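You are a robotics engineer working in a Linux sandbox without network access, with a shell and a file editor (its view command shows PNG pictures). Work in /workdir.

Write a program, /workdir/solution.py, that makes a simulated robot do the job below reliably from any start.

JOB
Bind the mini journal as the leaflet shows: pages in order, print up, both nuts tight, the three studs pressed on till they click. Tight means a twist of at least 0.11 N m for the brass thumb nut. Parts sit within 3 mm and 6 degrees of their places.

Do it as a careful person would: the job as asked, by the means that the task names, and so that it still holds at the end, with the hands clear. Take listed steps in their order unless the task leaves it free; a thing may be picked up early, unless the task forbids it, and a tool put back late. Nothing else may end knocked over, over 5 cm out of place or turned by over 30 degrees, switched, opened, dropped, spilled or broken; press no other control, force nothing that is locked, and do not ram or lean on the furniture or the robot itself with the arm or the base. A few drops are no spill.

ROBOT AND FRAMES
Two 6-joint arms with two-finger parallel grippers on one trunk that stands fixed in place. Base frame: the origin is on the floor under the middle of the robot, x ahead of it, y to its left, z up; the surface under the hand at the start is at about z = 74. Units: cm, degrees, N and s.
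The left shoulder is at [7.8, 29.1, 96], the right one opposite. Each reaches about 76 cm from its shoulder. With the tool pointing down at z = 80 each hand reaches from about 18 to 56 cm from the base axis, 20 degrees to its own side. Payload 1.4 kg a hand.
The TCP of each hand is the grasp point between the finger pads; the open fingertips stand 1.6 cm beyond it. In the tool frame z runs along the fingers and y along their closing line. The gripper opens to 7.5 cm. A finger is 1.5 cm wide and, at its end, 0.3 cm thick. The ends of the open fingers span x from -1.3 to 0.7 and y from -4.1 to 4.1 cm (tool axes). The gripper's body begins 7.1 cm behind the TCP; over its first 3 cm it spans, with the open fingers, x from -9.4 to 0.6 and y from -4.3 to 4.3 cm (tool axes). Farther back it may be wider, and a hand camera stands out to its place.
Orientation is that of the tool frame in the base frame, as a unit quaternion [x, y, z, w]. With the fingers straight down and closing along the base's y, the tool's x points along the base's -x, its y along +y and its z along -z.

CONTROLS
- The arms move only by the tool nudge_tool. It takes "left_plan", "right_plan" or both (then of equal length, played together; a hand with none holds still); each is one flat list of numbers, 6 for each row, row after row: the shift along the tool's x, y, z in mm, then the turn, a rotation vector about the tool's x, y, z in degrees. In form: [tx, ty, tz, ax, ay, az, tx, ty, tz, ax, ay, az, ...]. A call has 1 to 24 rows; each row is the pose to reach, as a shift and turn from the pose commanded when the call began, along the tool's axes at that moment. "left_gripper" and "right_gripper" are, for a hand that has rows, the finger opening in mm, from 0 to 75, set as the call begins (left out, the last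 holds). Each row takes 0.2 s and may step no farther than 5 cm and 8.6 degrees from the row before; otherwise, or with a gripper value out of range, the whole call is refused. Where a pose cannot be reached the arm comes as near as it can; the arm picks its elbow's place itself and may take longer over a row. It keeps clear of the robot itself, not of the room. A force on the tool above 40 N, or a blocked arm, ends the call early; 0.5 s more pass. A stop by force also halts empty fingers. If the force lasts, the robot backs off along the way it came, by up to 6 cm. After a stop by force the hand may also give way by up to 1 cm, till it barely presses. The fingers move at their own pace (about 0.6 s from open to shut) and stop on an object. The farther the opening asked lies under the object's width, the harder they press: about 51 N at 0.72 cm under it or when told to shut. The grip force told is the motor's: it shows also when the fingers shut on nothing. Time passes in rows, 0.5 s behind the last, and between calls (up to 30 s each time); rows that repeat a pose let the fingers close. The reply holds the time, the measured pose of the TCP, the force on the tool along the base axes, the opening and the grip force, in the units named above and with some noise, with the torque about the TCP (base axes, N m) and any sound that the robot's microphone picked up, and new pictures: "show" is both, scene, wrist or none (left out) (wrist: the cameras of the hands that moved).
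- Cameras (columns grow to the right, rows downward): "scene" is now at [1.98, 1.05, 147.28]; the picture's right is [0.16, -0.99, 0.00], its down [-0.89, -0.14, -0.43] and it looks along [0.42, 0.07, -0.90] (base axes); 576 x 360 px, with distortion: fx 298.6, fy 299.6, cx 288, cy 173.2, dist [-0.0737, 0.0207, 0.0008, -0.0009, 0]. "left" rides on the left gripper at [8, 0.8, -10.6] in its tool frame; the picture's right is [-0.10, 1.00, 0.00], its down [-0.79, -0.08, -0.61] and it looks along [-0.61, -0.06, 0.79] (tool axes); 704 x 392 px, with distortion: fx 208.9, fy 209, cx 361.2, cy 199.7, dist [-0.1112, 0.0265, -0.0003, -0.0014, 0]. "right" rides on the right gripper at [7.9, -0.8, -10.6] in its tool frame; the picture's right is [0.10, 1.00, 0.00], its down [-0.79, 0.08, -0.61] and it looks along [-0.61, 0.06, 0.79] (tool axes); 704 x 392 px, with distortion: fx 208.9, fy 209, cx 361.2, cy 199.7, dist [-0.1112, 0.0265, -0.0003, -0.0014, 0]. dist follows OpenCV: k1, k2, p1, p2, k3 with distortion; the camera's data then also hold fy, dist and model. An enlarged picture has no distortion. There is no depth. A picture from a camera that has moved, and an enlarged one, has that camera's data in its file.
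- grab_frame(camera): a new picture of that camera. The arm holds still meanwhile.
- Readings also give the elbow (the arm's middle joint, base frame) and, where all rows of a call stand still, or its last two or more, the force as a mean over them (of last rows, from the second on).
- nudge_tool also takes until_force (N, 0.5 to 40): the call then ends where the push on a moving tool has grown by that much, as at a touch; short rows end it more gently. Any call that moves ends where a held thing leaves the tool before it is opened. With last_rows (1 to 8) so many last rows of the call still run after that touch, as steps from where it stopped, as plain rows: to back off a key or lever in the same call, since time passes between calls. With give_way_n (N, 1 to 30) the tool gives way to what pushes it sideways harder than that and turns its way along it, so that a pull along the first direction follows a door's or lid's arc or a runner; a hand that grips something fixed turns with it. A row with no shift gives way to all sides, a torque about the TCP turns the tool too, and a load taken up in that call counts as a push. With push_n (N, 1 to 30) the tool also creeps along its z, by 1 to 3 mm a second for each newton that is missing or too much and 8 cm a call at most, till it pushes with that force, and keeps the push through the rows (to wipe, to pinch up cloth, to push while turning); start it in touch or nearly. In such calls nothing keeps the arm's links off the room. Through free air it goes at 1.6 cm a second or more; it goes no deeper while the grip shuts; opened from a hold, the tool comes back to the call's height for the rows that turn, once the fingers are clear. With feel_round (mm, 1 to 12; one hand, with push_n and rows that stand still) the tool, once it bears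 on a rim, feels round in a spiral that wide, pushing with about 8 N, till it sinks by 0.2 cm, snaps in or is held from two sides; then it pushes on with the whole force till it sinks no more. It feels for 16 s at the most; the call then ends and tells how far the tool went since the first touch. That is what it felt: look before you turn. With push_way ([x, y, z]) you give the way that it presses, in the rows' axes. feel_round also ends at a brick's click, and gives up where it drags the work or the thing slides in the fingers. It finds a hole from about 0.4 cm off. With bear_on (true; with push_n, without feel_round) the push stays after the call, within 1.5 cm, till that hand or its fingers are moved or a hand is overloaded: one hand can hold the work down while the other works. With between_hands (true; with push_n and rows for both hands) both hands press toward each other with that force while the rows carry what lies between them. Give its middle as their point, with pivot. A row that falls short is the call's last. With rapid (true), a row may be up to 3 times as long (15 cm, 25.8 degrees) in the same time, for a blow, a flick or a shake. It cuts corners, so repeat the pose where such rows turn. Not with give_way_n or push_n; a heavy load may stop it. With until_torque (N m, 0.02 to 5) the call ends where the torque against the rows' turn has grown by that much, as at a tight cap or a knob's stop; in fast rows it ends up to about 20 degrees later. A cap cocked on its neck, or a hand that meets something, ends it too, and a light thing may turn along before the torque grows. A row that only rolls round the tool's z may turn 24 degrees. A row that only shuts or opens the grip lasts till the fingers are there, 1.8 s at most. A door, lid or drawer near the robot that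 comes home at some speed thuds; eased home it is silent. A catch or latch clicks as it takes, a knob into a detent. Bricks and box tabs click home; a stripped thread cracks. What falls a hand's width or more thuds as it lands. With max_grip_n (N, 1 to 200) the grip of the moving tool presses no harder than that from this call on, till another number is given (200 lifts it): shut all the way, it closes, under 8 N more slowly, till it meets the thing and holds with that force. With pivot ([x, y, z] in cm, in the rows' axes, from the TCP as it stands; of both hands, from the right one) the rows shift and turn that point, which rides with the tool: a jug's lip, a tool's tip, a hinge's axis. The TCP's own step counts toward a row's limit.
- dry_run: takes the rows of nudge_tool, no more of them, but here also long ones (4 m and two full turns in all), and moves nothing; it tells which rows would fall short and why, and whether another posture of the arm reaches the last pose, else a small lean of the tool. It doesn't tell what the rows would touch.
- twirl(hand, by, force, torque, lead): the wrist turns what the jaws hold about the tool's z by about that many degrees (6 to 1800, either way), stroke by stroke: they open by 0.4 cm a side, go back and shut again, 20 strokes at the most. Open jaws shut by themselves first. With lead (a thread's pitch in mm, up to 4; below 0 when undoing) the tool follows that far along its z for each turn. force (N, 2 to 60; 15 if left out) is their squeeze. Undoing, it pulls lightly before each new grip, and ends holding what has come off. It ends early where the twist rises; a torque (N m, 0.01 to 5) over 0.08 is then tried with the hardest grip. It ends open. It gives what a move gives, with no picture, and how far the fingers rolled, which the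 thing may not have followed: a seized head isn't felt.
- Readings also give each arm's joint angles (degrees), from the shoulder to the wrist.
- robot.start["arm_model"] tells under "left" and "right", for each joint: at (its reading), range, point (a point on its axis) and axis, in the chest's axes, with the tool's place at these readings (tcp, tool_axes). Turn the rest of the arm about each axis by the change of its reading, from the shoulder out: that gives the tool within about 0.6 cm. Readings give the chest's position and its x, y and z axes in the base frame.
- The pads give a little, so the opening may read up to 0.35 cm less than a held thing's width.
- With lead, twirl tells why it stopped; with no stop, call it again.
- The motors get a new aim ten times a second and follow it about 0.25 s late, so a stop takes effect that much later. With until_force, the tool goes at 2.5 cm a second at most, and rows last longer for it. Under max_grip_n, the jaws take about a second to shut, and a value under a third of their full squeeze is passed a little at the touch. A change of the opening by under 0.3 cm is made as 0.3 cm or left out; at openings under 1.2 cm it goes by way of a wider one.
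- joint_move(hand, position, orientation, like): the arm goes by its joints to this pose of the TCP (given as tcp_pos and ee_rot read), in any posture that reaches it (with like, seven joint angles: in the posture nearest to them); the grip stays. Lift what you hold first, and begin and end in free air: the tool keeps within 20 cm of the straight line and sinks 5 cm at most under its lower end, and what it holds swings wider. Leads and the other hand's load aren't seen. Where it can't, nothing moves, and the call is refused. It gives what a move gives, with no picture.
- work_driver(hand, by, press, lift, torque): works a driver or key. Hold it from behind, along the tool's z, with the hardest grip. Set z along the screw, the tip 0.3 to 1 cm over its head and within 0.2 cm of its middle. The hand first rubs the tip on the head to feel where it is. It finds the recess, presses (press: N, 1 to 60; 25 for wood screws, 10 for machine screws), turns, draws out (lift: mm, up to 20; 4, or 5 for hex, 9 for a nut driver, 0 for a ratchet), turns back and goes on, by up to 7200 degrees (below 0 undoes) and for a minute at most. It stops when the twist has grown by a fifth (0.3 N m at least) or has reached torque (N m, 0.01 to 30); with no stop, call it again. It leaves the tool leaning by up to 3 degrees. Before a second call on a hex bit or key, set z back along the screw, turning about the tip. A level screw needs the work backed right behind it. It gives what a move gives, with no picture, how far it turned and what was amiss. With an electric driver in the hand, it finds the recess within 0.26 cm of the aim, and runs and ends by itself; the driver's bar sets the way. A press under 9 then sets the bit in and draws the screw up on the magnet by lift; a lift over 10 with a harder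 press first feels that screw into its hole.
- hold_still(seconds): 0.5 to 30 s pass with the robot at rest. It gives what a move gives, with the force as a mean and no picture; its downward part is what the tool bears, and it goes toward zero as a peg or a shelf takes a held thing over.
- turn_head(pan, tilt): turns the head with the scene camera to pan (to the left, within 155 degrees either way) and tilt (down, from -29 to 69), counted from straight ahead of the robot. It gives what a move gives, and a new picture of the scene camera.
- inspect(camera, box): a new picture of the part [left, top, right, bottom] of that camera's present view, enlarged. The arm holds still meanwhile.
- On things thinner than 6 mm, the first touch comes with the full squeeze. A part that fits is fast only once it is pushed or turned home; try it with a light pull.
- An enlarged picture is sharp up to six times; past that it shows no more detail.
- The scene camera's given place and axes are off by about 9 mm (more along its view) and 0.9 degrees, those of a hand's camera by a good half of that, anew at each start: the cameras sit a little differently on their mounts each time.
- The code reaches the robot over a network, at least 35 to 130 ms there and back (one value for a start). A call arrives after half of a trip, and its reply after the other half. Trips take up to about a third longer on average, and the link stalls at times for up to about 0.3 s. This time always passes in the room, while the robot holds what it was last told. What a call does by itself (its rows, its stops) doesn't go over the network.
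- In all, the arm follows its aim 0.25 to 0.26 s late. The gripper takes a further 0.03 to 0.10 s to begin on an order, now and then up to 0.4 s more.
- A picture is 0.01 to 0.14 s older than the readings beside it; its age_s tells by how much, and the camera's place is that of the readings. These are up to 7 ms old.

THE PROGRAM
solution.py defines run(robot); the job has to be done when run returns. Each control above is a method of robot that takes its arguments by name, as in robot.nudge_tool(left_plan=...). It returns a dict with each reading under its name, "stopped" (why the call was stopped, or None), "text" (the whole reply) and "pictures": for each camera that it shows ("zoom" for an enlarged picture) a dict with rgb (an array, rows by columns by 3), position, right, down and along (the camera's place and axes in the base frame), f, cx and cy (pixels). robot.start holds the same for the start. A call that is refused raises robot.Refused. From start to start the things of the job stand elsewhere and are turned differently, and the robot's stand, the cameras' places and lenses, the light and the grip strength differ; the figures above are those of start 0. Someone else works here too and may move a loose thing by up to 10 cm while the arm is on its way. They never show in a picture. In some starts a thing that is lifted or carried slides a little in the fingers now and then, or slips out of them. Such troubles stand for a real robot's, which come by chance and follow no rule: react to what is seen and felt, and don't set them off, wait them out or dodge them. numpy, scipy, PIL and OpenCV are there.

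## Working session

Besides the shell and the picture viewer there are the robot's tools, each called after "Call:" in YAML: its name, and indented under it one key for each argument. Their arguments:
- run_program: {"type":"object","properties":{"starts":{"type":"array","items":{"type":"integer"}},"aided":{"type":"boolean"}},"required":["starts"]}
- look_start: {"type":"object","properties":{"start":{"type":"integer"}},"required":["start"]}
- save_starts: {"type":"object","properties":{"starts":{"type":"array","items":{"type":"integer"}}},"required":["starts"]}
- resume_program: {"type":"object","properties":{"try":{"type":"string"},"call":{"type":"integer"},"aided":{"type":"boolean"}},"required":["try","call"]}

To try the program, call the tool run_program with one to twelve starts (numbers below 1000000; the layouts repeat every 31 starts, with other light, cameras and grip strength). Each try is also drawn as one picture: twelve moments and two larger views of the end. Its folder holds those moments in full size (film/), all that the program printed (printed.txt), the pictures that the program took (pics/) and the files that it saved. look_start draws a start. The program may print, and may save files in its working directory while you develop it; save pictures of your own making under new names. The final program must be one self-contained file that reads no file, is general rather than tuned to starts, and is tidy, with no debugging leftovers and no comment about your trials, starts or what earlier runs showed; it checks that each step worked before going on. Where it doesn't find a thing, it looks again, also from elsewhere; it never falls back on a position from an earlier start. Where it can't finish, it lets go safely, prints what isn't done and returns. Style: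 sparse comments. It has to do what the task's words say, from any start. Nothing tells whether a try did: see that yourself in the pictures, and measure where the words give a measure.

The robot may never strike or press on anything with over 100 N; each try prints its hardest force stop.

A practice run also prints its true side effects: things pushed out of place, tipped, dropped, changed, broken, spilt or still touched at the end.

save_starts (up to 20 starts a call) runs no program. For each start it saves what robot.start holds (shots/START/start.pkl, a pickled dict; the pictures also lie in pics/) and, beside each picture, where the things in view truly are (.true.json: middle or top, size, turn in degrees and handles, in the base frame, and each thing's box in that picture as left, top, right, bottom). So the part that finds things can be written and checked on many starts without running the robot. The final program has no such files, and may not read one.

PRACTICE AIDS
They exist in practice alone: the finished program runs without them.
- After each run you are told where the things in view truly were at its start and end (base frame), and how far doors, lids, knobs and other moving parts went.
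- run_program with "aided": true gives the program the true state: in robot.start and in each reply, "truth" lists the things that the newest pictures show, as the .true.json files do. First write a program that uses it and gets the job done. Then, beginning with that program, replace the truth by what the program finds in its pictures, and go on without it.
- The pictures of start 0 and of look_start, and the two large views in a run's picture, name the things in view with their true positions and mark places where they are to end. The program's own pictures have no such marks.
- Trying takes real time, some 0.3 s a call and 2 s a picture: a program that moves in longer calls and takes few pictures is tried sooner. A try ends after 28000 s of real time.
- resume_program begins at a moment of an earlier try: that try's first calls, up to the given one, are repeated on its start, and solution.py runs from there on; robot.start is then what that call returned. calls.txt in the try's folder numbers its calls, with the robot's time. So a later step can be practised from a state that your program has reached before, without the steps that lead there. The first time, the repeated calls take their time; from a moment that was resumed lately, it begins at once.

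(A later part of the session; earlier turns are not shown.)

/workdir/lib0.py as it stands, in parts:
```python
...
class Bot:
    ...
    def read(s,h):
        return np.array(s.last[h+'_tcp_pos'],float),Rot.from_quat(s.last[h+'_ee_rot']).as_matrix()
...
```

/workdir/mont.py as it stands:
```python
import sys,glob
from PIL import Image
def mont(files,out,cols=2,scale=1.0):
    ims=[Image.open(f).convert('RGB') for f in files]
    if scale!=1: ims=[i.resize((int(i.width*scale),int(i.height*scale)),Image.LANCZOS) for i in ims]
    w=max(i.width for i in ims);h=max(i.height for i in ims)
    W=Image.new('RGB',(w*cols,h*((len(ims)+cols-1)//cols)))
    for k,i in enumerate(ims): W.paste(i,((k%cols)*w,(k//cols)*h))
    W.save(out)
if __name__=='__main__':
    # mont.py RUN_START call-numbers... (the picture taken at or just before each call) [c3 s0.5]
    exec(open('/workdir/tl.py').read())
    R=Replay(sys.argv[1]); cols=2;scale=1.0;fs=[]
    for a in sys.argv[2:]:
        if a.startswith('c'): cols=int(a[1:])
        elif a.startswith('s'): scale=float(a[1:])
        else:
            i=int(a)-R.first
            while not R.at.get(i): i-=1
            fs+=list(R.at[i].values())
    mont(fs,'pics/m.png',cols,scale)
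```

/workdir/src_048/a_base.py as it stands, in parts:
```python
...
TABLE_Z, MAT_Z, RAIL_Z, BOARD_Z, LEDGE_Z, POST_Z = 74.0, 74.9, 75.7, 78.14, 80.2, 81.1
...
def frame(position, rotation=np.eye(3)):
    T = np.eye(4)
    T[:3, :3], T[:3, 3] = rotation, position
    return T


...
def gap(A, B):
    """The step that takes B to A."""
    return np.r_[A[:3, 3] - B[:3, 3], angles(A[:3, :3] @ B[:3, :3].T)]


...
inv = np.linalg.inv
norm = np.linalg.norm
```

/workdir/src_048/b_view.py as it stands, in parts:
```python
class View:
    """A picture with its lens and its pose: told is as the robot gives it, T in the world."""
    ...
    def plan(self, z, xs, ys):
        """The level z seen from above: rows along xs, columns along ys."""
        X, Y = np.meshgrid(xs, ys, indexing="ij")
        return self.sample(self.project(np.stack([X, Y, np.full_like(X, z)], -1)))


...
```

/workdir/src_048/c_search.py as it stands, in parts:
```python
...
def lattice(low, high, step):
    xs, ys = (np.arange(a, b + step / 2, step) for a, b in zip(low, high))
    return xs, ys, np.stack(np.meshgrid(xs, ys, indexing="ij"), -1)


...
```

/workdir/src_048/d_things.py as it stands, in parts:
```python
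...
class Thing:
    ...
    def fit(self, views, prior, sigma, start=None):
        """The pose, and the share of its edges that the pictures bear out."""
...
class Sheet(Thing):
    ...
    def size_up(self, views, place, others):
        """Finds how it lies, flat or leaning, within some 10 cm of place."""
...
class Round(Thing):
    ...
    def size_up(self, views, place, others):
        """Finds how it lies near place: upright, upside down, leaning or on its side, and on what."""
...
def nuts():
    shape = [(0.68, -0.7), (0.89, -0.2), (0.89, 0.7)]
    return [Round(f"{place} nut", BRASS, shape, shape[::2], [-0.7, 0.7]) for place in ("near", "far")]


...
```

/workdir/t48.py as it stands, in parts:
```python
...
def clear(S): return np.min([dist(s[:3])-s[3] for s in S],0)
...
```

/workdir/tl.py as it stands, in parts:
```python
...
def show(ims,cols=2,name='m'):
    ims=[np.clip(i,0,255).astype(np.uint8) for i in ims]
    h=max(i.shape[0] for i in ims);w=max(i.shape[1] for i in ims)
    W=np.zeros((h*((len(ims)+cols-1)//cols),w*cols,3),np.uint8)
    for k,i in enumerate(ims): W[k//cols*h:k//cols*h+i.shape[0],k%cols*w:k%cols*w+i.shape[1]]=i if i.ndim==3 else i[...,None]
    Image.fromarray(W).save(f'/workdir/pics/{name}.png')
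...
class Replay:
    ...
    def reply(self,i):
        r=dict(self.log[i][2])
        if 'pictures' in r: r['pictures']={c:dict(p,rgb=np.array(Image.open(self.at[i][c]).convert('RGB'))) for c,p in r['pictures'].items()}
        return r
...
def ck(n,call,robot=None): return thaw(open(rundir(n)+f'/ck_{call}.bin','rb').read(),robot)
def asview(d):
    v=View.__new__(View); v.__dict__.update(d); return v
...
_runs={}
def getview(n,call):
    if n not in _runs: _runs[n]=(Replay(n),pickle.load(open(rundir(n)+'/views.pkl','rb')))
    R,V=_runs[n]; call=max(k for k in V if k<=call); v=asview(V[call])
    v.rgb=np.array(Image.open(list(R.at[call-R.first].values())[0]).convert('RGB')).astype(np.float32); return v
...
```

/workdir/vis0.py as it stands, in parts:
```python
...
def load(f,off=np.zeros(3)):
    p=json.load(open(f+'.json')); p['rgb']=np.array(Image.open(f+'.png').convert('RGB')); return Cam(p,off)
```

```bash
cd /workdir && grep -E "TROUBLE|DONE|spot|sweep|== |lies|still" runs/048_start157/dbg.txt | awk -F'[][ ]' '$2>=370 && $2<=735' | cut -c1-200 | head -70; head -30 runs/048_start157/dbg.txt | cut -c1-200; sed -n 80,120p tl.py; ls runs/048_start157
```

```text
[380 521] DONE cover
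[380 521] == spine strip 0.0 right lean 0.0 [0.  0.  1.3] [ -7.5 -11.4]
[397 547] == spine strip -0.6 left lean 0.0 [0.  0.  1.3] None
[432 599] DONE spine strip
[435 602]    lies [16.87 -3.45 74.7 ] tilt 0.01 159.71 [3.15, 1.51, 1.43] 0.87 True 27 [([59.5, -7.1, 74.7], 102.0, 0), ([59.3, 5.0, 74.7], 133.0, 0)]
[435 602] == near nut 2.1 left lean 25 yaw 330 cost 1.6 then None 0 None 1.78 1.6 bank 0
[439 618]    still [0.01 0.   0.  ] 0.87 24
[507 677] TROUBLE the near nut doesn't go onto the post
[520 692]    lies [-12.83  -3.27  75.6 ] tilt 0.01 80.57 [2.62, 1.59, 1.32] 0.68 True 60 [([59.5, -7.1, 74.7], 102.0, 0), ([29.7, 5.2, 75.6], 115.0, 0)]
[520 692] == near nut -1.43 left lean 0 yaw 320 cost 0.57 then None 0 None 1.78 1.6 bank 0
[524 703]    still [-0.01  0.01  0.  ] 0.77 39
[547 723] == strokes left 14.0 150.0
[632 932] DONE near nut
[635 937]    lies [ 17.01 -15.57  74.7 ] tilt 0.03 -29.45 [3.39, 1.77, 1.66] 0.85 True 17 [([59.5, -7.1, 74.7], 102.0, 0), ([39.0, 10.4, 80.8], 70.0, 0)]
[635 937] == far nut 1.83 right lean 25 yaw 20 cost 1.09 then None 0 None 1.78 1.6 bank 0
[642 960] TROUBLE the far nut isn't where it was expected
[650 972]    spot far nut 0.99 [ 19.37 -23.67  74.7 ]
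[654 982] TROUBLE the far nut isn't where it was expected
[663 996]    spot far nut 0.46 [ 18.43 -23.65  74.7 ]
[665 1005]    sweep 13 -5 0.74 [ 18.88 -23.34  74.7 ]
[669 1016] TROUBLE the far nut isn't where it was expected
[678 1028]    spot far nut 0.31 [-0.55  2.88 75.6 ]
[680 1037]    sweep 13 -5 0.48 [ 20.11 -45.34  74.7 ]
[682 1039]    sweep 13 5 0.42 [ 18.96 -22.78  74.7 ]
[684 1042]    sweep 0 0 0.27 [-2.17  2.29 75.6 ]
[686 1046]    sweep -12 0 0.23 [ 0.92  2.29 75.6 ]
[689 1056]    sweep 5 -24 0.22 [ 16.1  -40.76  74.7 ]
[692 1065]    sweep 5 24 0.17 [ 9.95 11.5  75.6 ]
[696 1077] TROUBLE the far nut isn't where it was expected
[704 1087]    spot far nut 0.31 [-0.41  2.73 75.6 ]
[706 1096]    sweep 13 -5 0.48 [ 20.1  -45.32  74.7 ]
[708 1099]    sweep 13 5 0.41 [ 18.65 -22.93  74.7 ]
[710 1101]    sweep 0 0 0.28 [-2.17  2.29 75.6 ]
[712 1105]    sweep -12 0 0.22 [ 0.92  2.29 75.6 ]
[715 1115]    sweep 5 -24 0.21 [ 16.1  -40.76  74.7 ]
[718 1125]    sweep 5 24 0.17 [ 9.95 11.5  75.6 ]
[722 1136] TROUBLE the far nut isn't where it was expected
[730 1147]    spot far nut 0.32 [-0.55  2.88 75.6 ]
[732 1156]    sweep 13 -5 0.45 [ 20.11 -45.35  74.7 ]
[734 1159]    sweep 13 5 0.42 [ 18.64 -22.94  74.7 ]
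[15 44] posts [-3.59  1.93] [3.59 1.93] 0.83 0.75 69
[23 59] posts [-3.6   1.93] [3.62 1.94] 0.85 0.65 84
[23 59] world [-43.14  -8.96] ('near nut', [17.1, -3.5]) ('far nut', [17.1, -15.6]) ('blue stud', [2.7, -38.0]) ('green stud', [-16.1, 5.7]) ('red stud', [16.8, 6.4])
[23 59] CHECKPOINT 23
[23 59] == red page -0.6 left lean 0.0 [0.  0.  1.3] None
[26 64]    lying [-7.49 23.02 75.89] [0.16 0.12 0.03] 0.91 25
[26 64]    flat 0.03 0.91
[28 66]    lying [-7.49 23.02 75.89] [0.15 0.19 0.05] 0.93 18
[28 66]    flat 0.03 0.94
[30 69]    watch [-7.48 23.03 75.89] slip [ 0.01 -0.    0.01  0.06  0.02 -0.04] 0.91 16
[30 69]    took 5.56 depth 0.29
[32 74]    watch [-0.16  0.11 82.9 ] slip [-0.02 -0.01 -0.01 -0.02 -0.05  0.03] 0.91 54
[32 74]    line [ 8.31 -4.7  -0.87  8.31 -4.5   0.33 -3.56 -0.2  -0.16  0.01] 74.0
[34 76]    watch [ 0.15 -0.1  81.82] slip [-0.01 -0.   -0.    0.   -0.03 -0.01] 0.89 49
[34 76]    line [ 0.77  0.13 -0.06  0.77  0.24 -0.04 -0.33 -0.06  0.03  0.01] 75.4
[37 79]    watch [-0.08  0.05 80.78] slip [ 0.01  0.    0.   -0.03  0.01 -0.01] 0.87 47
[37 79]    dip [-0.09  0.02 -0.34 -0.09  0.01 -0.38] [0.2, -0.9, 0.8]
[41 85] posts [-3.58  1.95] [3.81 1.98] 0.98 0.55 75
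[41 85]    laid [0.05 0.07 0.   0.04 0.05 0.05] [-0.06 -0.38  0.01] 0.87 75 [([42.5, 8.6, 78.2], -90.0, 0)]
[41 85] DONE red page
[41 85] CHECKPOINT 41
[41 85] == yellow page 1.4 left lean 20.0 [-0.6  0.   1.4] None
[44 90]    lying [  7.5 -13.9  75.9] [-0.07  0.24 -0.02] 1.0 37
[44 90]    flat 0.04 1.0
[46 92]    lying [  7.5  -13.9   75.89] [-0.1   0.22 -0.03] 1.0 27
[46 92]    flat 0.03 1.0
[52 99]    watch [  7.66 -13.94  75.95] slip [ 0.18 -0.01  0.06 -0.14 -0.18 -0.82] 1.0 30
[52 99]    took 5.36 depth 0.18
[55 106]    watch [ 0.08 -0.18 82.92] slip [-0.02  0.   -0.12 -0.06  1.86  0.18] 0.96 57
[55 106]    line [ 5.33 -0.07 -1.03  5.33  0.27  1.12 -3.7   0.   -0.58  0.02] 100.1
        else: main(R)
    except Done as e: print('replay:',e)
    except Trouble as e: print('replay trouble:',e)
    Bench.__init__=old; say=R.say
    return R
def draw_marks(v,thing,T,span=4):
    im=np.ascontiguousarray(v.rgb.copy()); p,_,e,out,found,w=thing.marks(v,T,span,True)
    for a in v.project(carry(T,p)):
        if v.inside(a): cv2.circle(im,(int(a[0]*16),int(a[1]*16)),12,(0,255,255),-1,cv2.LINE_AA,4)
    for a in found[w>0]:
        if v.inside(a): cv2.circle(im,(int(a[0]*16),int(a[1]*16)),12,(255,0,255),-1,cv2.LINE_AA,4)
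    return im
_runs={}
def getview(n,call):
    if n not in _runs: _runs[n]=(Replay(n),pickle.load(open(rundir(n)+'/views.pkl','rb')))
    R,V=_runs[n]; call=max(k for k in V if k<=call); v=asview(V[call])
    v.rgb=np.array(Image.open(list(R.at[call-R.first].values())[0]).convert('RGB')).astype(np.float32); return v
def scatter(x,y,bad,title,size=380):
    im=np.full((size,size,3),255,np.uint8); lo=np.array([x.min(),y.min()]); sc=(size-30)/np.array([np.ptp(x),np.ptp(y)])
    for ax,v in enumerate((x,y)):
        st=5 if np.ptp(v)<50 else 20
        for t in np.arange(np.ceil(v.min()/st)*st,v.max(),st):
            k=int((t-lo[ax])*sc[ax])+20
            if ax==0: cv2.line(im,(k,0),(k,size),(220,220,220)); cv2.putText(im,f'{t:.0f}',(k-8,size-4),0,.35,(0,0,0))
            else: cv2.line(im,(0,size-k),(size,size-k),(220,220,220)); cv2.putText(im,f'{t:.0f}',(0,size-k),0,.35,(0,0,0))
    for a,b,c in zip(x,y,bad): cv2.circle(im,(int((a-lo[0])*sc[0])+20,size-20-int((b-lo[1])*sc[1])),1+int(c),(255,0,0) if c else (0,160,0),-1)
    cv2.putText(im,title,(size//2,12),0,.45,(0,0,255)); return im
calls.txt
ck_115.bin
ck_133.bin
ck_151.bin
ck_174.bin
ck_23.bin
ck_250.bin
ck_269.bin
ck_380.bin
ck_41.bin
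ck_432.bin
ck_632.bin
ck_66.bin
ck_803.bin
ck_869.bin
ck_90.bin
ck_932.bin
dbg.txt
film
film.png
log.pkl
pics
printed.txt
solution.py
views.pkl
```

```bash
cd /workdir && python3 mont.py 48_157 635 639 641 648 653 654 665 669 c2 s0.8; awk -F'[][ ]' '$2>=435 && $2<=520' runs/048_start157/dbg.txt | cut -c1-180 | head -70
```

```text
[435 602]    lies [16.87 -3.45 74.7 ] tilt 0.01 159.71 [3.15, 1.51, 1.43] 0.87 True 27 [([59.5, -7.1, 74.7], 102.0, 0), ([59.3, 5.0, 74.7], 133.0, 0)]
[435 602] == near nut 2.1 left lean 25 yaw 330 cost 1.6 then None 0 None 1.78 1.6 bank 0
[439 618]    still [0.01 0.   0.  ] 0.87 24
[442 620]    between [-0.04  0.02 -0.  ] 0.87 23
[443 621]    settled [-0.09  0.12  0.05 -0.11 -0.05 -0.08] 46.4
[446 623]    watch [17.07 -3.66 74.54] slip [ 0.37 -0.25  0.03 -0.19  0.01  0.03] 0.57 22
[449 628]    watch [-3.48  1.93 83.65] slip [-0.    0.   -0.    0.03 -0.02 -0.  ] 0.57 103
[450 628]    pin [-3.7   1.92 80.6 ] [-0.07  0.04] 0.63
[452 628]    watch [-3.48  1.93 83.65] slip [-0.    0.    0.    0.02 -0.03 -0.  ] 0.58 102
[452 628]    line [ 5.12 -5.94  0.19 -4.49 -0.09 -0.11 -0.01] 118.9
[455 631]    watch [-3.46  1.89 82.19] slip [-0.   -0.01  0.   -0.   -0.02 -0.  ] 0.38 96
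[455 631]    line [-1.99 -0.86  0.01 -0.11 -0.04 -0.01 -0.01] 121.0
[460 635]    watch [-3.61  1.89 82.16] slip [ 0.    0.01  0.    0.01 -0.03 -0.  ] 0.42 98
[460 635]    line [ 0.53 -0.52  0.02 -0.03  0.04 -0.12 -0.11] 121.0
[465 640]    watch [-3.73  1.97 81.63] slip [-0.   -0.01  0.01 -0.02 -0.08 -0.  ] 0.37 104
[465 640]    dip [-0.05  0.05 -0.17] 0.88 [-1.3, 1.3, 1.9]
[468 642]    watch [-3.85  2.04 82.32] slip [-0.    0.   -0.01  0.01 -0.03 -0.  ] 0.42 106
[468 642]    line [ 5.93 -4.25  0.11 -0.56 -0.15 -0.35 -0.11] 120.0
[473 646]    watch [-3.58  1.78 82.14] slip [ 0.    0.01 -0.    0.02  0.   -0.  ] 0.45 100
[473 646]    line [ 0.42  0.93  0.06  0.02  0.02 -0.28 -0.22] 120.0
[478 652]    watch [-3.7   1.85 81.63] slip [-0.   -0.    0.    0.01 -0.03 -0.  ] 0.43 105
[478 652]    dip [-0.02 -0.07 -0.17] 1.44 [-0.4, 0.6, 2.3]
[481 654]    watch [-3.76  1.89 82.21] slip [-0.    0.   -0.    0.01 -0.02 -0.  ] 0.38 103
[481 654]    line [ 5.33 -0.98  0.13 -0.24 -0.18 -0.46 -0.22] 119.1
[487 659]    watch [-3.46  1.76 82.15] slip [-0.   -0.01  0.01 -0.01 -0.08 -0.  ] 0.45 103
[487 659]    line [-0.19  1.46  0.08 -0.04 -0.15 -0.28 -0.16] 119.1
[490 661]    watch [-3.44  1.84 82.16] slip [ 0.01  0.01  0.01 -0.02 -0.07 -0.  ] 0.45 101
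[490 661]    line [-0.51  0.02  0.08 -0.05 -0.23 -0.24 -0.09] 119.1
[495 666]    watch [-3.59  1.94 81.65] slip [ 0.   -0.01  0.01 -0.01 -0.08 -0.  ] 0.38 103
[495 666]    dip [ 0.09  0.03 -0.15] 2.01 [0.7, 0.6, 2.2]
[498 668]    watch [-3.65  2.03 82.23] slip [-0.    0.   -0.   -0.02 -0.04 -0.  ] 0.42 101
[498 668]    line [ 1.16 -3.92  0.18 -0.34 -0.46 -0.48 -0.06] 118.0
[501 670]    watch [-3.63  1.85 82.13] slip [-0.01 -0.01 -0.01  0.05 -0.08 -0.  ] 0.38 107
[501 670]    line [ 0.26 -0.32  0.15 -0.01 -0.3  -0.51 -0.21] 118.0
[506 675]    watch [-3.72  1.9  81.64] slip [ 0.   -0.    0.    0.02 -0.03 -0.  ] 0.37 105
[506 675]    dip [-0.05 -0.   -0.16] 2.56 [0.1, 0.1, 1.2]
[507 677] TROUBLE the near nut doesn't go onto the post
[513 684]    watch [-12.49  -3.48  76.56] slip [ 0.02  0.03 -0.01 -0.41  0.16 -0.23] 0.55 30
[515 686]    set down [-12.63  -3.47  75.75] 2.84 [ 0.1  -0.11 -0.01 -0.29 -0.12  0.15]
[520 692]    lies [-12.83  -3.27  75.6 ] tilt 0.01 80.57 [2.62, 1.59, 1.32] 0.68 True 60 [([59.5, -7.1, 74.7], 102.0, 0), ([29.7, 5.2, 75.6], 115.0, 0)]
[520 692] == near nut -1.43 left lean 0 yaw 320 cost 0.57 then None 0 None 1.78 1.6 bank 0
```

View /workdir/pics/m.png

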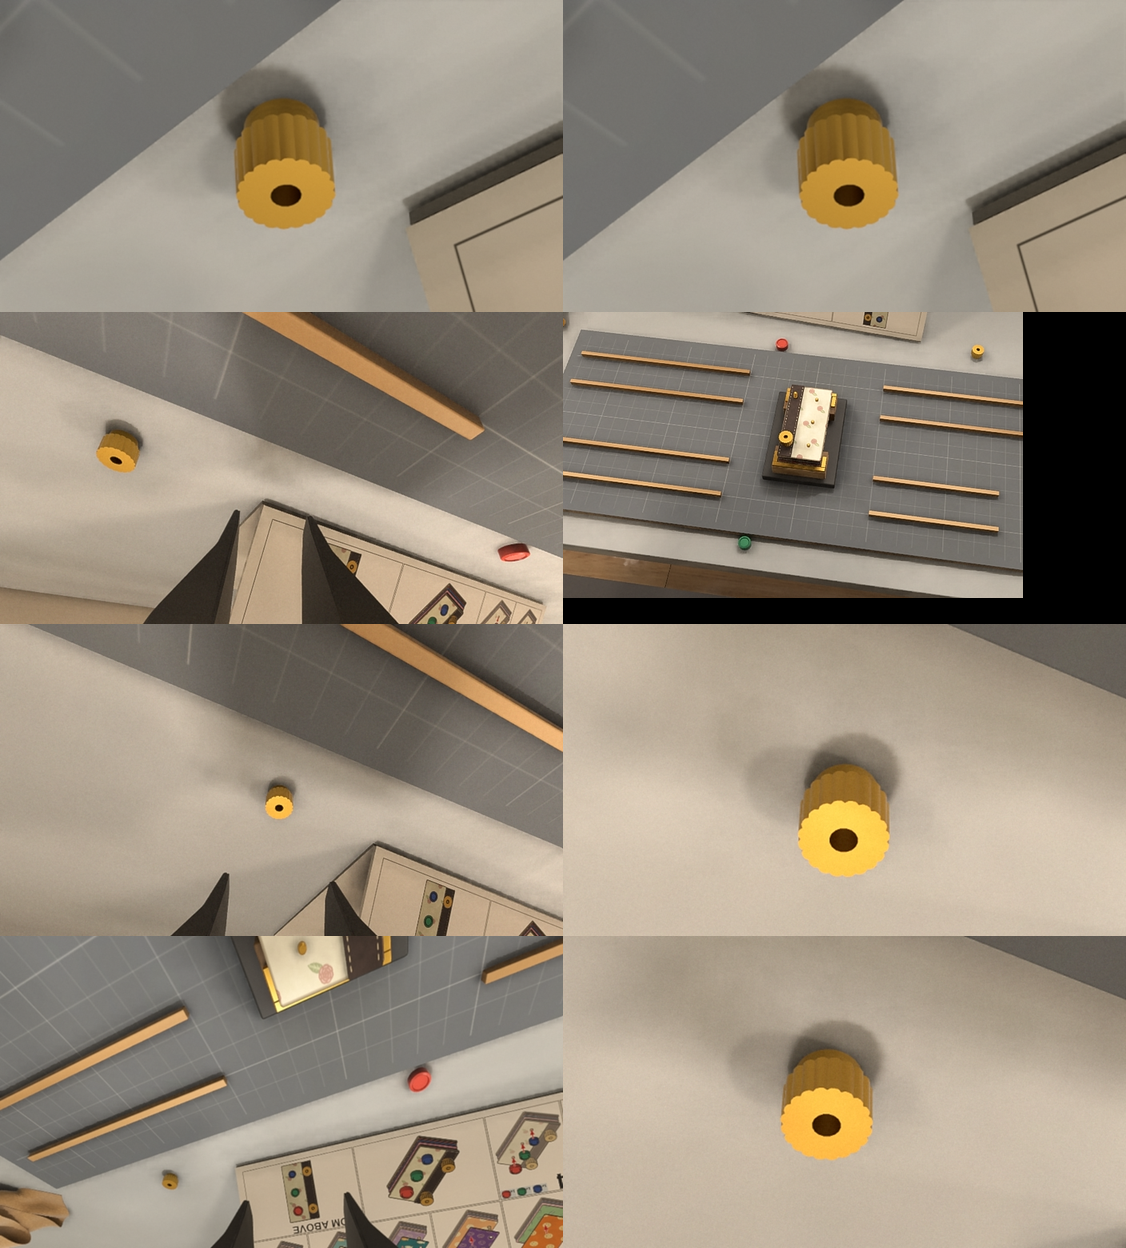

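```bash
cd /workdir && cat > t70.py <<'E'
exec(open('tl.py').read())
say=lambda *a:None
n=nuts()[1]
v=getview('48_157',654)
for kill in (0,1):
    if kill:
        g0=ground
        def ground(points,margin=0.12):
            z=g0(points,margin); return np.where(z>100,74.0,z)
    try: T=n.size_up([v],np.array([19.37,-23.67,74.7]),[]); print(T[:3,3])
    except Trouble as e: print(e)
    print([(round(f[0],2),round(f[1],2),f[2][:3,3].round(2).tolist()) for f in n.fits[:3]])
E
python3 t70.py; python3 mont.py 48_157 442 446 449 465 c2 s0.8
```

```text
the far nut isn't where it was expected
[(np.float64(-28.06), np.float64(0.87), [19.99, -23.48, 74.7]), (np.float64(-28.2), np.float64(0.88), [19.81, -23.55, 74.96]), (np.float64(-28.21), np.float64(0.83), [19.81, -23.55, 74.96])]
[ 19.99 -23.48  74.7 ]
[(np.float64(2.94), np.float64(0.87), [19.99, -23.48, 74.7]), (np.float64(1.48), np.float64(0.42), [20.22, -23.39, 74.7]), (np.float64(1.23), np.float64(0.75), [19.88, -23.52, 74.88])]
```

View /workdir/pics/m.png

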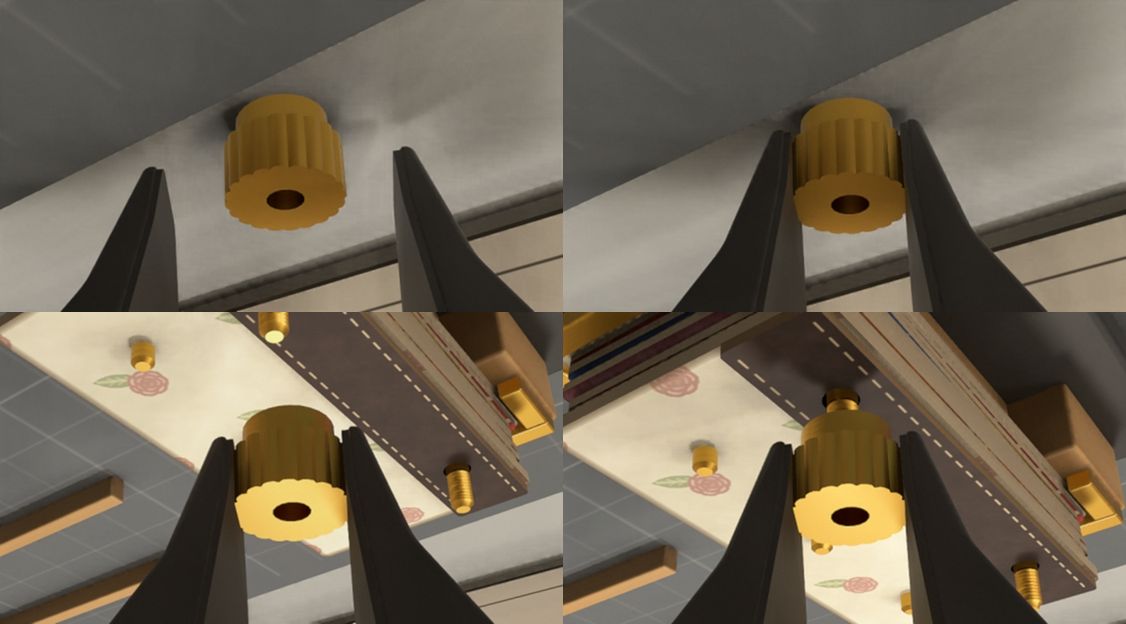

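```bash
cd /workdir && cat > t71.py <<'E'
exec(open('tl.py').read())
say=lambda *a:None
R=Replay('48_157')
for c in range(437,450):
    name,k,r=R.log[c]
    print(c,name,{a:b for a,b in k.items() if 'plan' not in a}, r.get('left_tcp_pos'), r.get('left_grip_width'), r.get('left_contact_force'))
b=ck('48_157',432,R)
h=b.hands[0]
for c in (438,441,445,448):
    v=getview('48_157',c); T=v.T@inv(h.mount); print(c,T[:3,3],v.support, gap(inv(h.world)@T, v.told@inv(h.told_mount)))
n=nuts()[0]
for c in (442,446,449):
    v=getview('48_157',c); H=v.T@inv(h.mount)
    for prior in ([16.83,-3.43,74.7],[17.07,-3.66,74.54]):
        if c==449: continue
        T,s=n.fit([v],frame(prior),[.5,.5,.5,1,1,1]); print(c,T[:3,3],s,(inv(H)@T)[:3,3])
E
python3 t71.py; python3 mont.py 48_157 438 441 445 448 c2 s0.8
```

```text
437 joint_move {'hand': 'left', 'position': [58.82, 3.69, 79.43], 'orientation': [0.270441562784154, 0.9314182690074247, -0.04512750021350854, 0.23934259546214698], 'like': [26.9, 68.2, 0.0, 42.6, 41.0, 90.0, -5.5]} [58.74, 3.65, 79.06] 3.4 [-0.5, 0.6, -0.5]
438 inspect {'camera': 'left', 'box': [175, 59, 555, 270]} None None None
439 inspect {'camera': 'left', 'box': [305, 129, 425, 196]} None None None
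440 nudge_tool {'give_way_n': 30} [59.08, 3.73, 77.62] 3.4 [-4.7, 1.8, -0.1]
441 inspect {'camera': 'left', 'box': [172, 72, 552, 284]} None None None
442 inspect {'camera': 'left', 'box': [302, 140, 422, 207]} None None None
443 nudge_tool {'give_way_n': 30} [59.15, 3.7, 77.33] 3.4 [0.4, -0.6, -0.3]
444 nudge_tool {'max_grip_n': 45, 'left_gripper': 0.0} [59.06, 3.72, 77.32] 1.6 [1.8, -1.3, 0.1]
445 inspect {'camera': 'left', 'box': [172, 72, 552, 284]} None None None
446 inspect {'camera': 'left', 'box': [301, 147, 421, 214]} None None None
447 nudge_tool {'give_way_n': 30} [38.27, 9.62, 86.21] 1.6 [1.3, 0.0, -1.1]
448 inspect {'camera': 'left', 'box': [172, 76, 552, 288]} None None None
449 inspect {'camera': 'left', 'box': [300, 148, 420, 215]} None None None
438 [16.   -3.26 77.87] 24 [ 0.46  1.87 -1.22 -0.12  5.01  1.64]
441 [16.47 -3.31 76.55] 23 [ 0.5   1.79 -1.22 -0.11  5.04  1.51]
445 [16.35 -3.21 76.06] 22 [ 0.49  1.87 -1.26 -0.18  5.06  1.57]
448 [-4.2   2.36 85.17] 103 [ 0.76  1.58 -1.07  0.37  4.86  1.65]
442 [16.81 -3.41 74.73] 0.85 [0.46 0.08 1.8 ]
442 [16.92 -3.48 74.64] 0.8333333333333334 [0.38 0.07 1.94]
446 [16.8  -3.47 74.76] 0.6166666666666667 [0.08 0.   1.4 ]
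446 [16.91 -3.54 74.67] 0.6 [-0.01 -0.01  1.53]
```

View /workdir/pics/m.png

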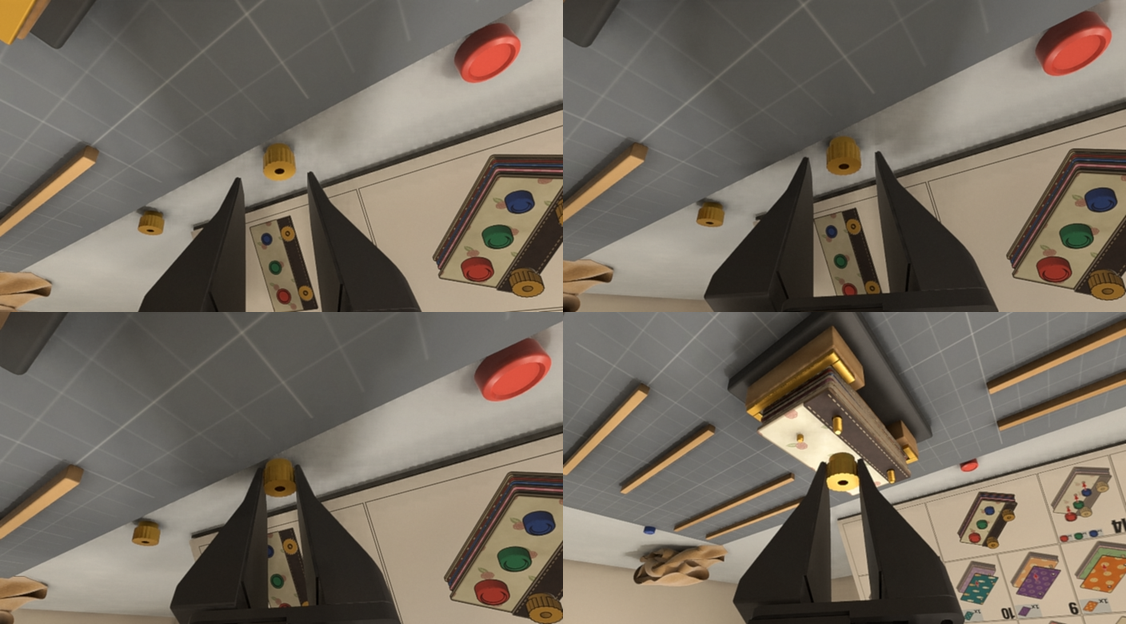

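```bash
cd /workdir && cat > t72.py <<'E'
exec(open('tl.py').read())
for run in sys.argv[1:]:
    R=Replay(run)
    for side in ('left','right'):
        rows=[];last=None
        for c,(name,k,r) in enumerate(R.log):
            if side+'_tcp_pos' in r: last=r; fresh=name
            p=r.get('pictures',{}).get('zoom') if k and k.get('camera')==side else None
            if p and fresh:
                A=np.array([p['right'],p['down'],p['along']]).T
                rows.append((c,A,np.array(p['position'])-last[side+'_tcp_pos'],fresh)); fresh=None
        if len(rows)<10: continue
        M=np.vstack([np.c_[A,np.eye(3)] for _,A,_,_ in rows]); y=np.concatenate([d for _,_,d,_ in rows]); w=np.ones(len(y))
        for _ in range(10):
            x=np.linalg.lstsq(M*w[:,None],y*w,rcond=None)[0]; e=y-M@x; w=1/np.sqrt(1+(e/0.02)**2)
        e=e.reshape(-1,3); n=norm(e,axis=1)
        print(run,side,len(rows),'b',x[3:],'pct',np.percentile(n,[50,75,90,95,99,100]).round(3).tolist(),[(rows[i][0],rows[i][3][:5],e[i].round(2).tolist()) for i in np.argsort(-n)[:3]])
R=Replay('48_157'); print(R.log[441][2]['text']); print({k:v for k,v in R.log[441][2]['pictures']['zoom'].items() if k!='rgb'}); print(R.log[441][2].keys())
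E
python3 t72.py 48_157 48_162 48_166 48_170
```

```text
48_157 left 206 b [-0.01 -0.02 -0.09] pct [0.031, 0.047, 0.074, 0.1, 0.176, 0.376] [(934, 'nudge', [-0.21, 0.12, -0.29]), (949, 'nudge', [-0.13, -0.05, -0.15]), (441, 'nudge', [0.09, -0.05, 0.14])]
48_157 right 57 b [-0.07 -0.15  0.05] pct [0.03, 0.047, 0.079, 0.102, 0.107, 0.108] [(1041, 'nudge', [-0.07, -0.04, -0.08]), (308, 'nudge', [-0.06, 0.07, -0.04]), (322, 'nudge', [-0.09, 0.06, -0.01])]
48_162 left 335 b [ 0.02 -0.02 -0.07] pct [0.03, 0.04, 0.057, 0.066, 0.093, 0.15] [(994, 'nudge', [-0.04, 0.08, -0.12]), (429, 'nudge', [-0.06, 0.05, -0.12]), (714, 'nudge', [-0.03, -0.13, 0.01])]
48_162 right 34 b [ 0.07 -0.16  0.03] pct [0.03, 0.045, 0.053, 0.063, 0.081, 0.083] [(827, 'nudge', [0.08, -0.02, -0.0]), (647, 'nudge', [-0.0, -0.08, 0.01]), (312, 'nudge', [-0.03, 0.05, 0.0])]
48_166 left 145 b [-0.02  0.   -0.04] pct [0.027, 0.036, 0.051, 0.059, 0.09, 0.095] [(415, 'joint', [-0.04, -0.09, 0.01]), (93, 'nudge', [0.03, -0.08, -0.03]), (233, 'nudge', [0.07, 0.06, -0.01])]
48_166 right 38 b [-0.09 -0.07  0.07] pct [0.029, 0.042, 0.051, 0.054, 0.088, 0.101] [(335, 'nudge', [-0.06, -0.08, -0.02]), (651, 'nudge', [-0.06, 0.03, -0.0]), (661, 'nudge', [0.01, 0.05, 0.02])]
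48_170 left 168 b [ 0.03 -0.03 -0.09] pct [0.026, 0.036, 0.043, 0.056, 0.087, 0.121] [(286, 'nudge', [0.02, -0.0, 0.12]), (769, 'nudge', [0.08, 0.01, 0.05]), (555, 'nudge', [0.03, 0.08, 0.0])]
48_170 right 26 b [ 0.14 -0.07  0.07] pct [0.024, 0.033, 0.041, 0.044, 0.134, 0.164] [(305, 'nudge', [0.07, -0.15, -0.01]), (14, 'nudge', [-0.04, 0.0, -0.03]), (303, 'nudge', [-0.0, 0.03, -0.02])]
1.65 times; it has an f, cx and cy of its own
{'position': array([49.1 , 10.48, 83.11]), 'right': array([0.59, 0.8 , 0.1 ]), 'down': array([ 0.27, -0.31,  0.91]), 'along': array([ 0.76, -0.52, -0.4 ]), 'f': 343.9, 'cx': 348.1, 'cy': 236.1, 'age_s': 0.025}
dict_keys(['stopped', 'text', '1.65 times; it has an f, cx and cy of its own', 'truth', 'pictures'])
```

```bash
cd /workdir && cat t28.py | head -30; python3 - <<'E'
import json,glob
for s in list(range(0,36)):
    f=glob.glob(f'shots/{s}/pics/*scene*.true.json')
    if not f: continue
    t=json.load(open(f[0])); t=t['things'] if isinstance(t,dict) else t
    if s==0: print([x['name'] for x in t]); print([x for x in t if 'leaf' in x['name']])
    j=[x for x in t if 'jig' in x['name']][0]; o=j.get('centre') or j.get('top')
    l=[x for x in t if 'leaf' in x['name']]
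    print(s,o,[( [round(a-b,1) for a,b in zip(x['centre'],o)],x.get('size'),x.get('yaw')) for x in l])
E
python3 mont.py 48_157 978 979 986 c2 s0.8; sed -n '978,985p' runs/048_start157/calls.txt | cut -c1-200
```

```text
exec(open('tl.py').read())
pics=pickle.load(open('pics36.pkl','rb')); data=[]
for run in sorted({a['run'] for a in pics}):
    R=Replay(run)
    heads=[i for i,(n,k,r) in enumerate(R.log) if n=='inspect' and k['camera']=='scene']
    truth=sorted({(a['name'],tuple(a['p'])) for a in pics if a['run']==run})
    for calls in (heads[:3],heads[3:6]):
        views=[getview(run,c) for c in calls]; sheets=binding_order()
        for t in sheets: t.T=t.spot(views,[])
        for v in views: v.rgb=v.rgb.astype(np.uint8)
        data.append((run,[v.__dict__ for v in views],[t.T for t in sheets],truth))
pickle.dump(data,open('heads.pkl','wb'))
ims=[]
for run,vs,Ts,truth in data[::2][:12]:
    v=asview(vs[0]); print(run,v.size,v.f,v.grey)
xs,ys,_=lattice(*BENCH,0.15)
for run,vs,Ts,truth in [data[0],data[6],data[14]]:
    im=0
    for d in vs[::-1]:
        v=asview(d); v.rgb=v.rgb.astype(np.float32); p=v.plan(MAT_Z+.5,xs,ys); im=np.where(p.sum(-1,keepdims=True)>0,p,im)
    ims.append(im[::-1,::-1])
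show(ims,1)
['red page', 'yellow page', 'blue page', 'brown page', 'pink page', 'green page', 'orange page', 'purple page', 'teal page', 'rose-printed cover', 'dark spine strip', 'red cover stud', 'green cover stud', 'blue cover stud', 'brass thumb nut', 'brass thumb nut']
[]
978 1593.5 s inspect
979 1593.8 s inspect
980 1604.2 s nudge_tool
981 1605.0 s nudge_tool
982 1606.6 s nudge_tool
983 1607.4 s joint_move
984 1615.8 s nudge_tool
985 1616.6 s joint_moveTraceback (most recent call last):
  File "<stdin>", line 7, in <module>
IndexError: list index out of range
```

View /workdir/pics/m.png

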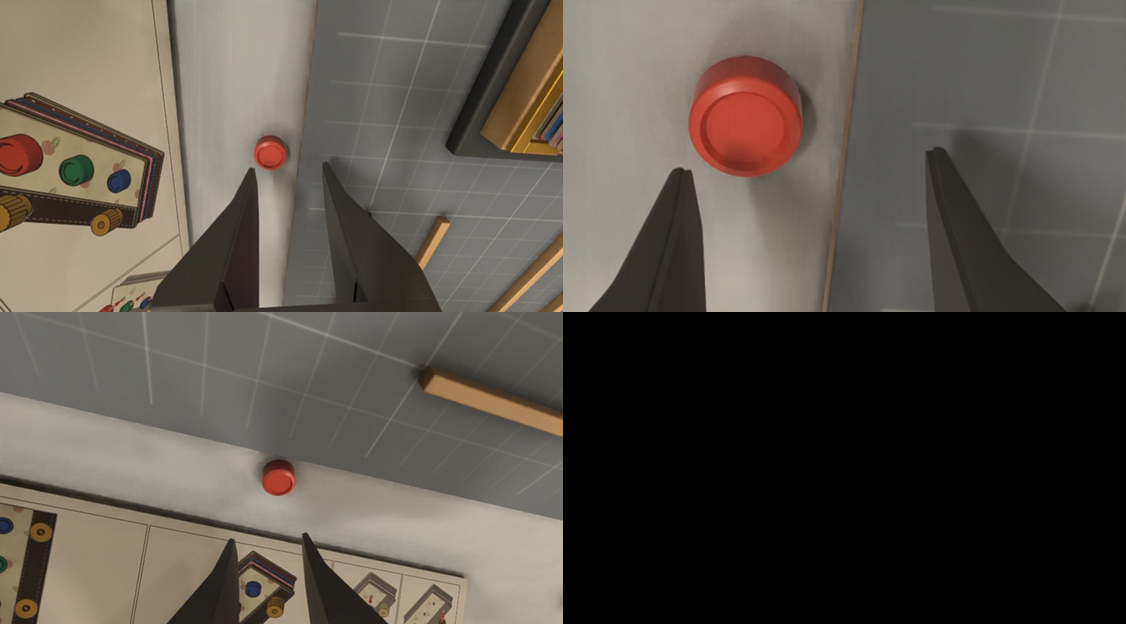

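```bash
cd /workdir && cat > t73.py <<'E'
exec(open('tl.py').read())
data=[]
for d in sorted(glob.glob('runs/04[4-8]_start*')):
    run=d.split('/')[1][1:].replace('start','')
    R=Replay(run)
    if R.first: continue
    heads=[i for i,(n,k,r) in enumerate(R.log) if n=='inspect' and k['camera']=='scene']
    views=[getview(run,c) for c in heads[:3]]
    whole=View(R.reply(heads[0]-1)['pictures']['scene']); whole.T=views[0].T@inv(views[0].told)@whole.told; whole.grey=views[0].grey
    for v in views+[whole]: v.rgb=v.rgb.astype(np.uint8)
    data.append((run,[v.__dict__ for v in views+[whole]]))
    _runs.clear()
pickle.dump(data,open('heads2.pkl','wb'))
ims=[]
xs,ys,_=lattice([12,-46],[34,46],0.16)
for run,vs in data[-16:]:
    v=asview(vs[3]); v.rgb=v.rgb.astype(np.float32); im=np.ascontiguousarray(v.plan(TABLE_Z,xs,ys)[::-1,::-1]); cv2.putText(im,run,(2,14),0,.5,(255,0,0)); ims.append(im)
show(ims,2); print(len(data),[d[0] for d in data])
E
time python3 t73.py
```

```text
32 ['44_0', '44_10', '44_25', '44_4', '44_6', '44_8', '45_37', '45_39', '45_44', '45_48', '45_56', '45_61', '46_125', '46_127', '46_129', '46_133', '46_136', '46_142', '46_147', '46_151', '48_157', '48_162', '48_166', '48_169', '48_170', '48_171', '48_174', '48_176', '48_179', '48_181', '48_182', '48_183']
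real	0m12.752s
user	0m11.997s
sys	0m0.590s
```

View /workdir/pics/m.png

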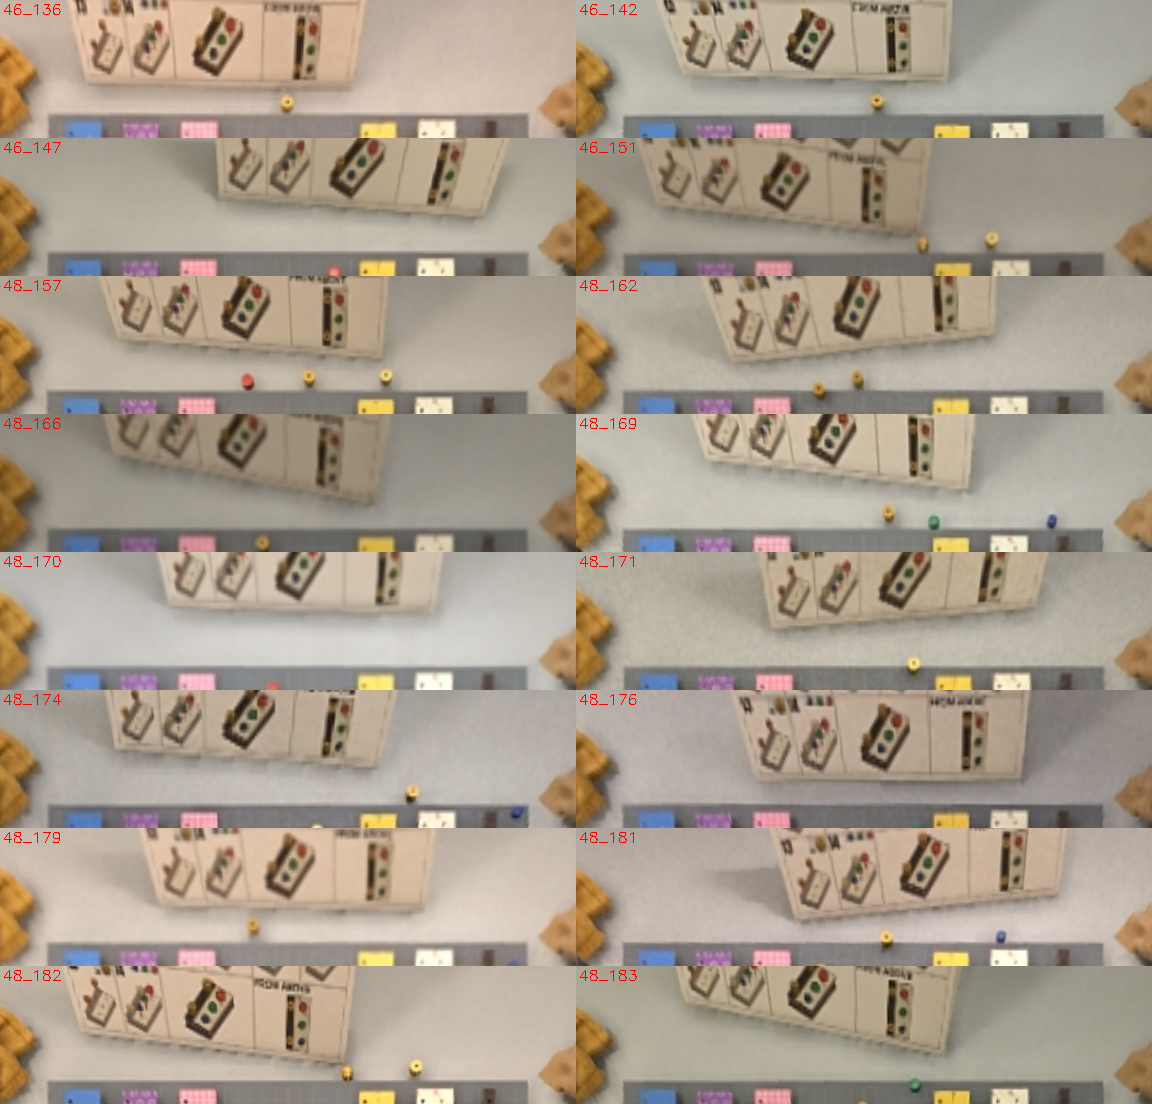

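```bash
cd /workdir && python3 mont.py 48_157 934 935 938 939 949 950 960 961 c2 s0.7; grep -E "^\[(93[2-9]|94[0-9]|950) " runs/048_start157/dbg.txt | cut -c1-200
```

```text
[932 1502]    sits [-0.07  0.02 -0.02 -0.09  0.51  0.  ] 0.87 148
[932 1502] DONE green stud
[932 1502] CHECKPOINT 932
[935 1506]    lies [15.39  6.8  74.92] tilt 36.64 165.82 [0.85, 0.85, 0.83] 0.73 False 37 [([59.2, 14.8, 74.4], -23.0, 0)]
[935 1506] == red stud 4.6 left lean 30 yaw 353.82 cost 3.73 then -5 0 [-12.56  -3.65] 1.9 1.6 bank 0
[939 1514] TROUBLE the red stud isn't where it was expected
[947 1525]    spot far nut 0.26 [ 6.93  3.33 75.6 ]
[947 1525]    spot red stud 0.98 [16.83  6.41 74.45]
[950 1534] TROUBLE the red stud isn't where it was expected
```

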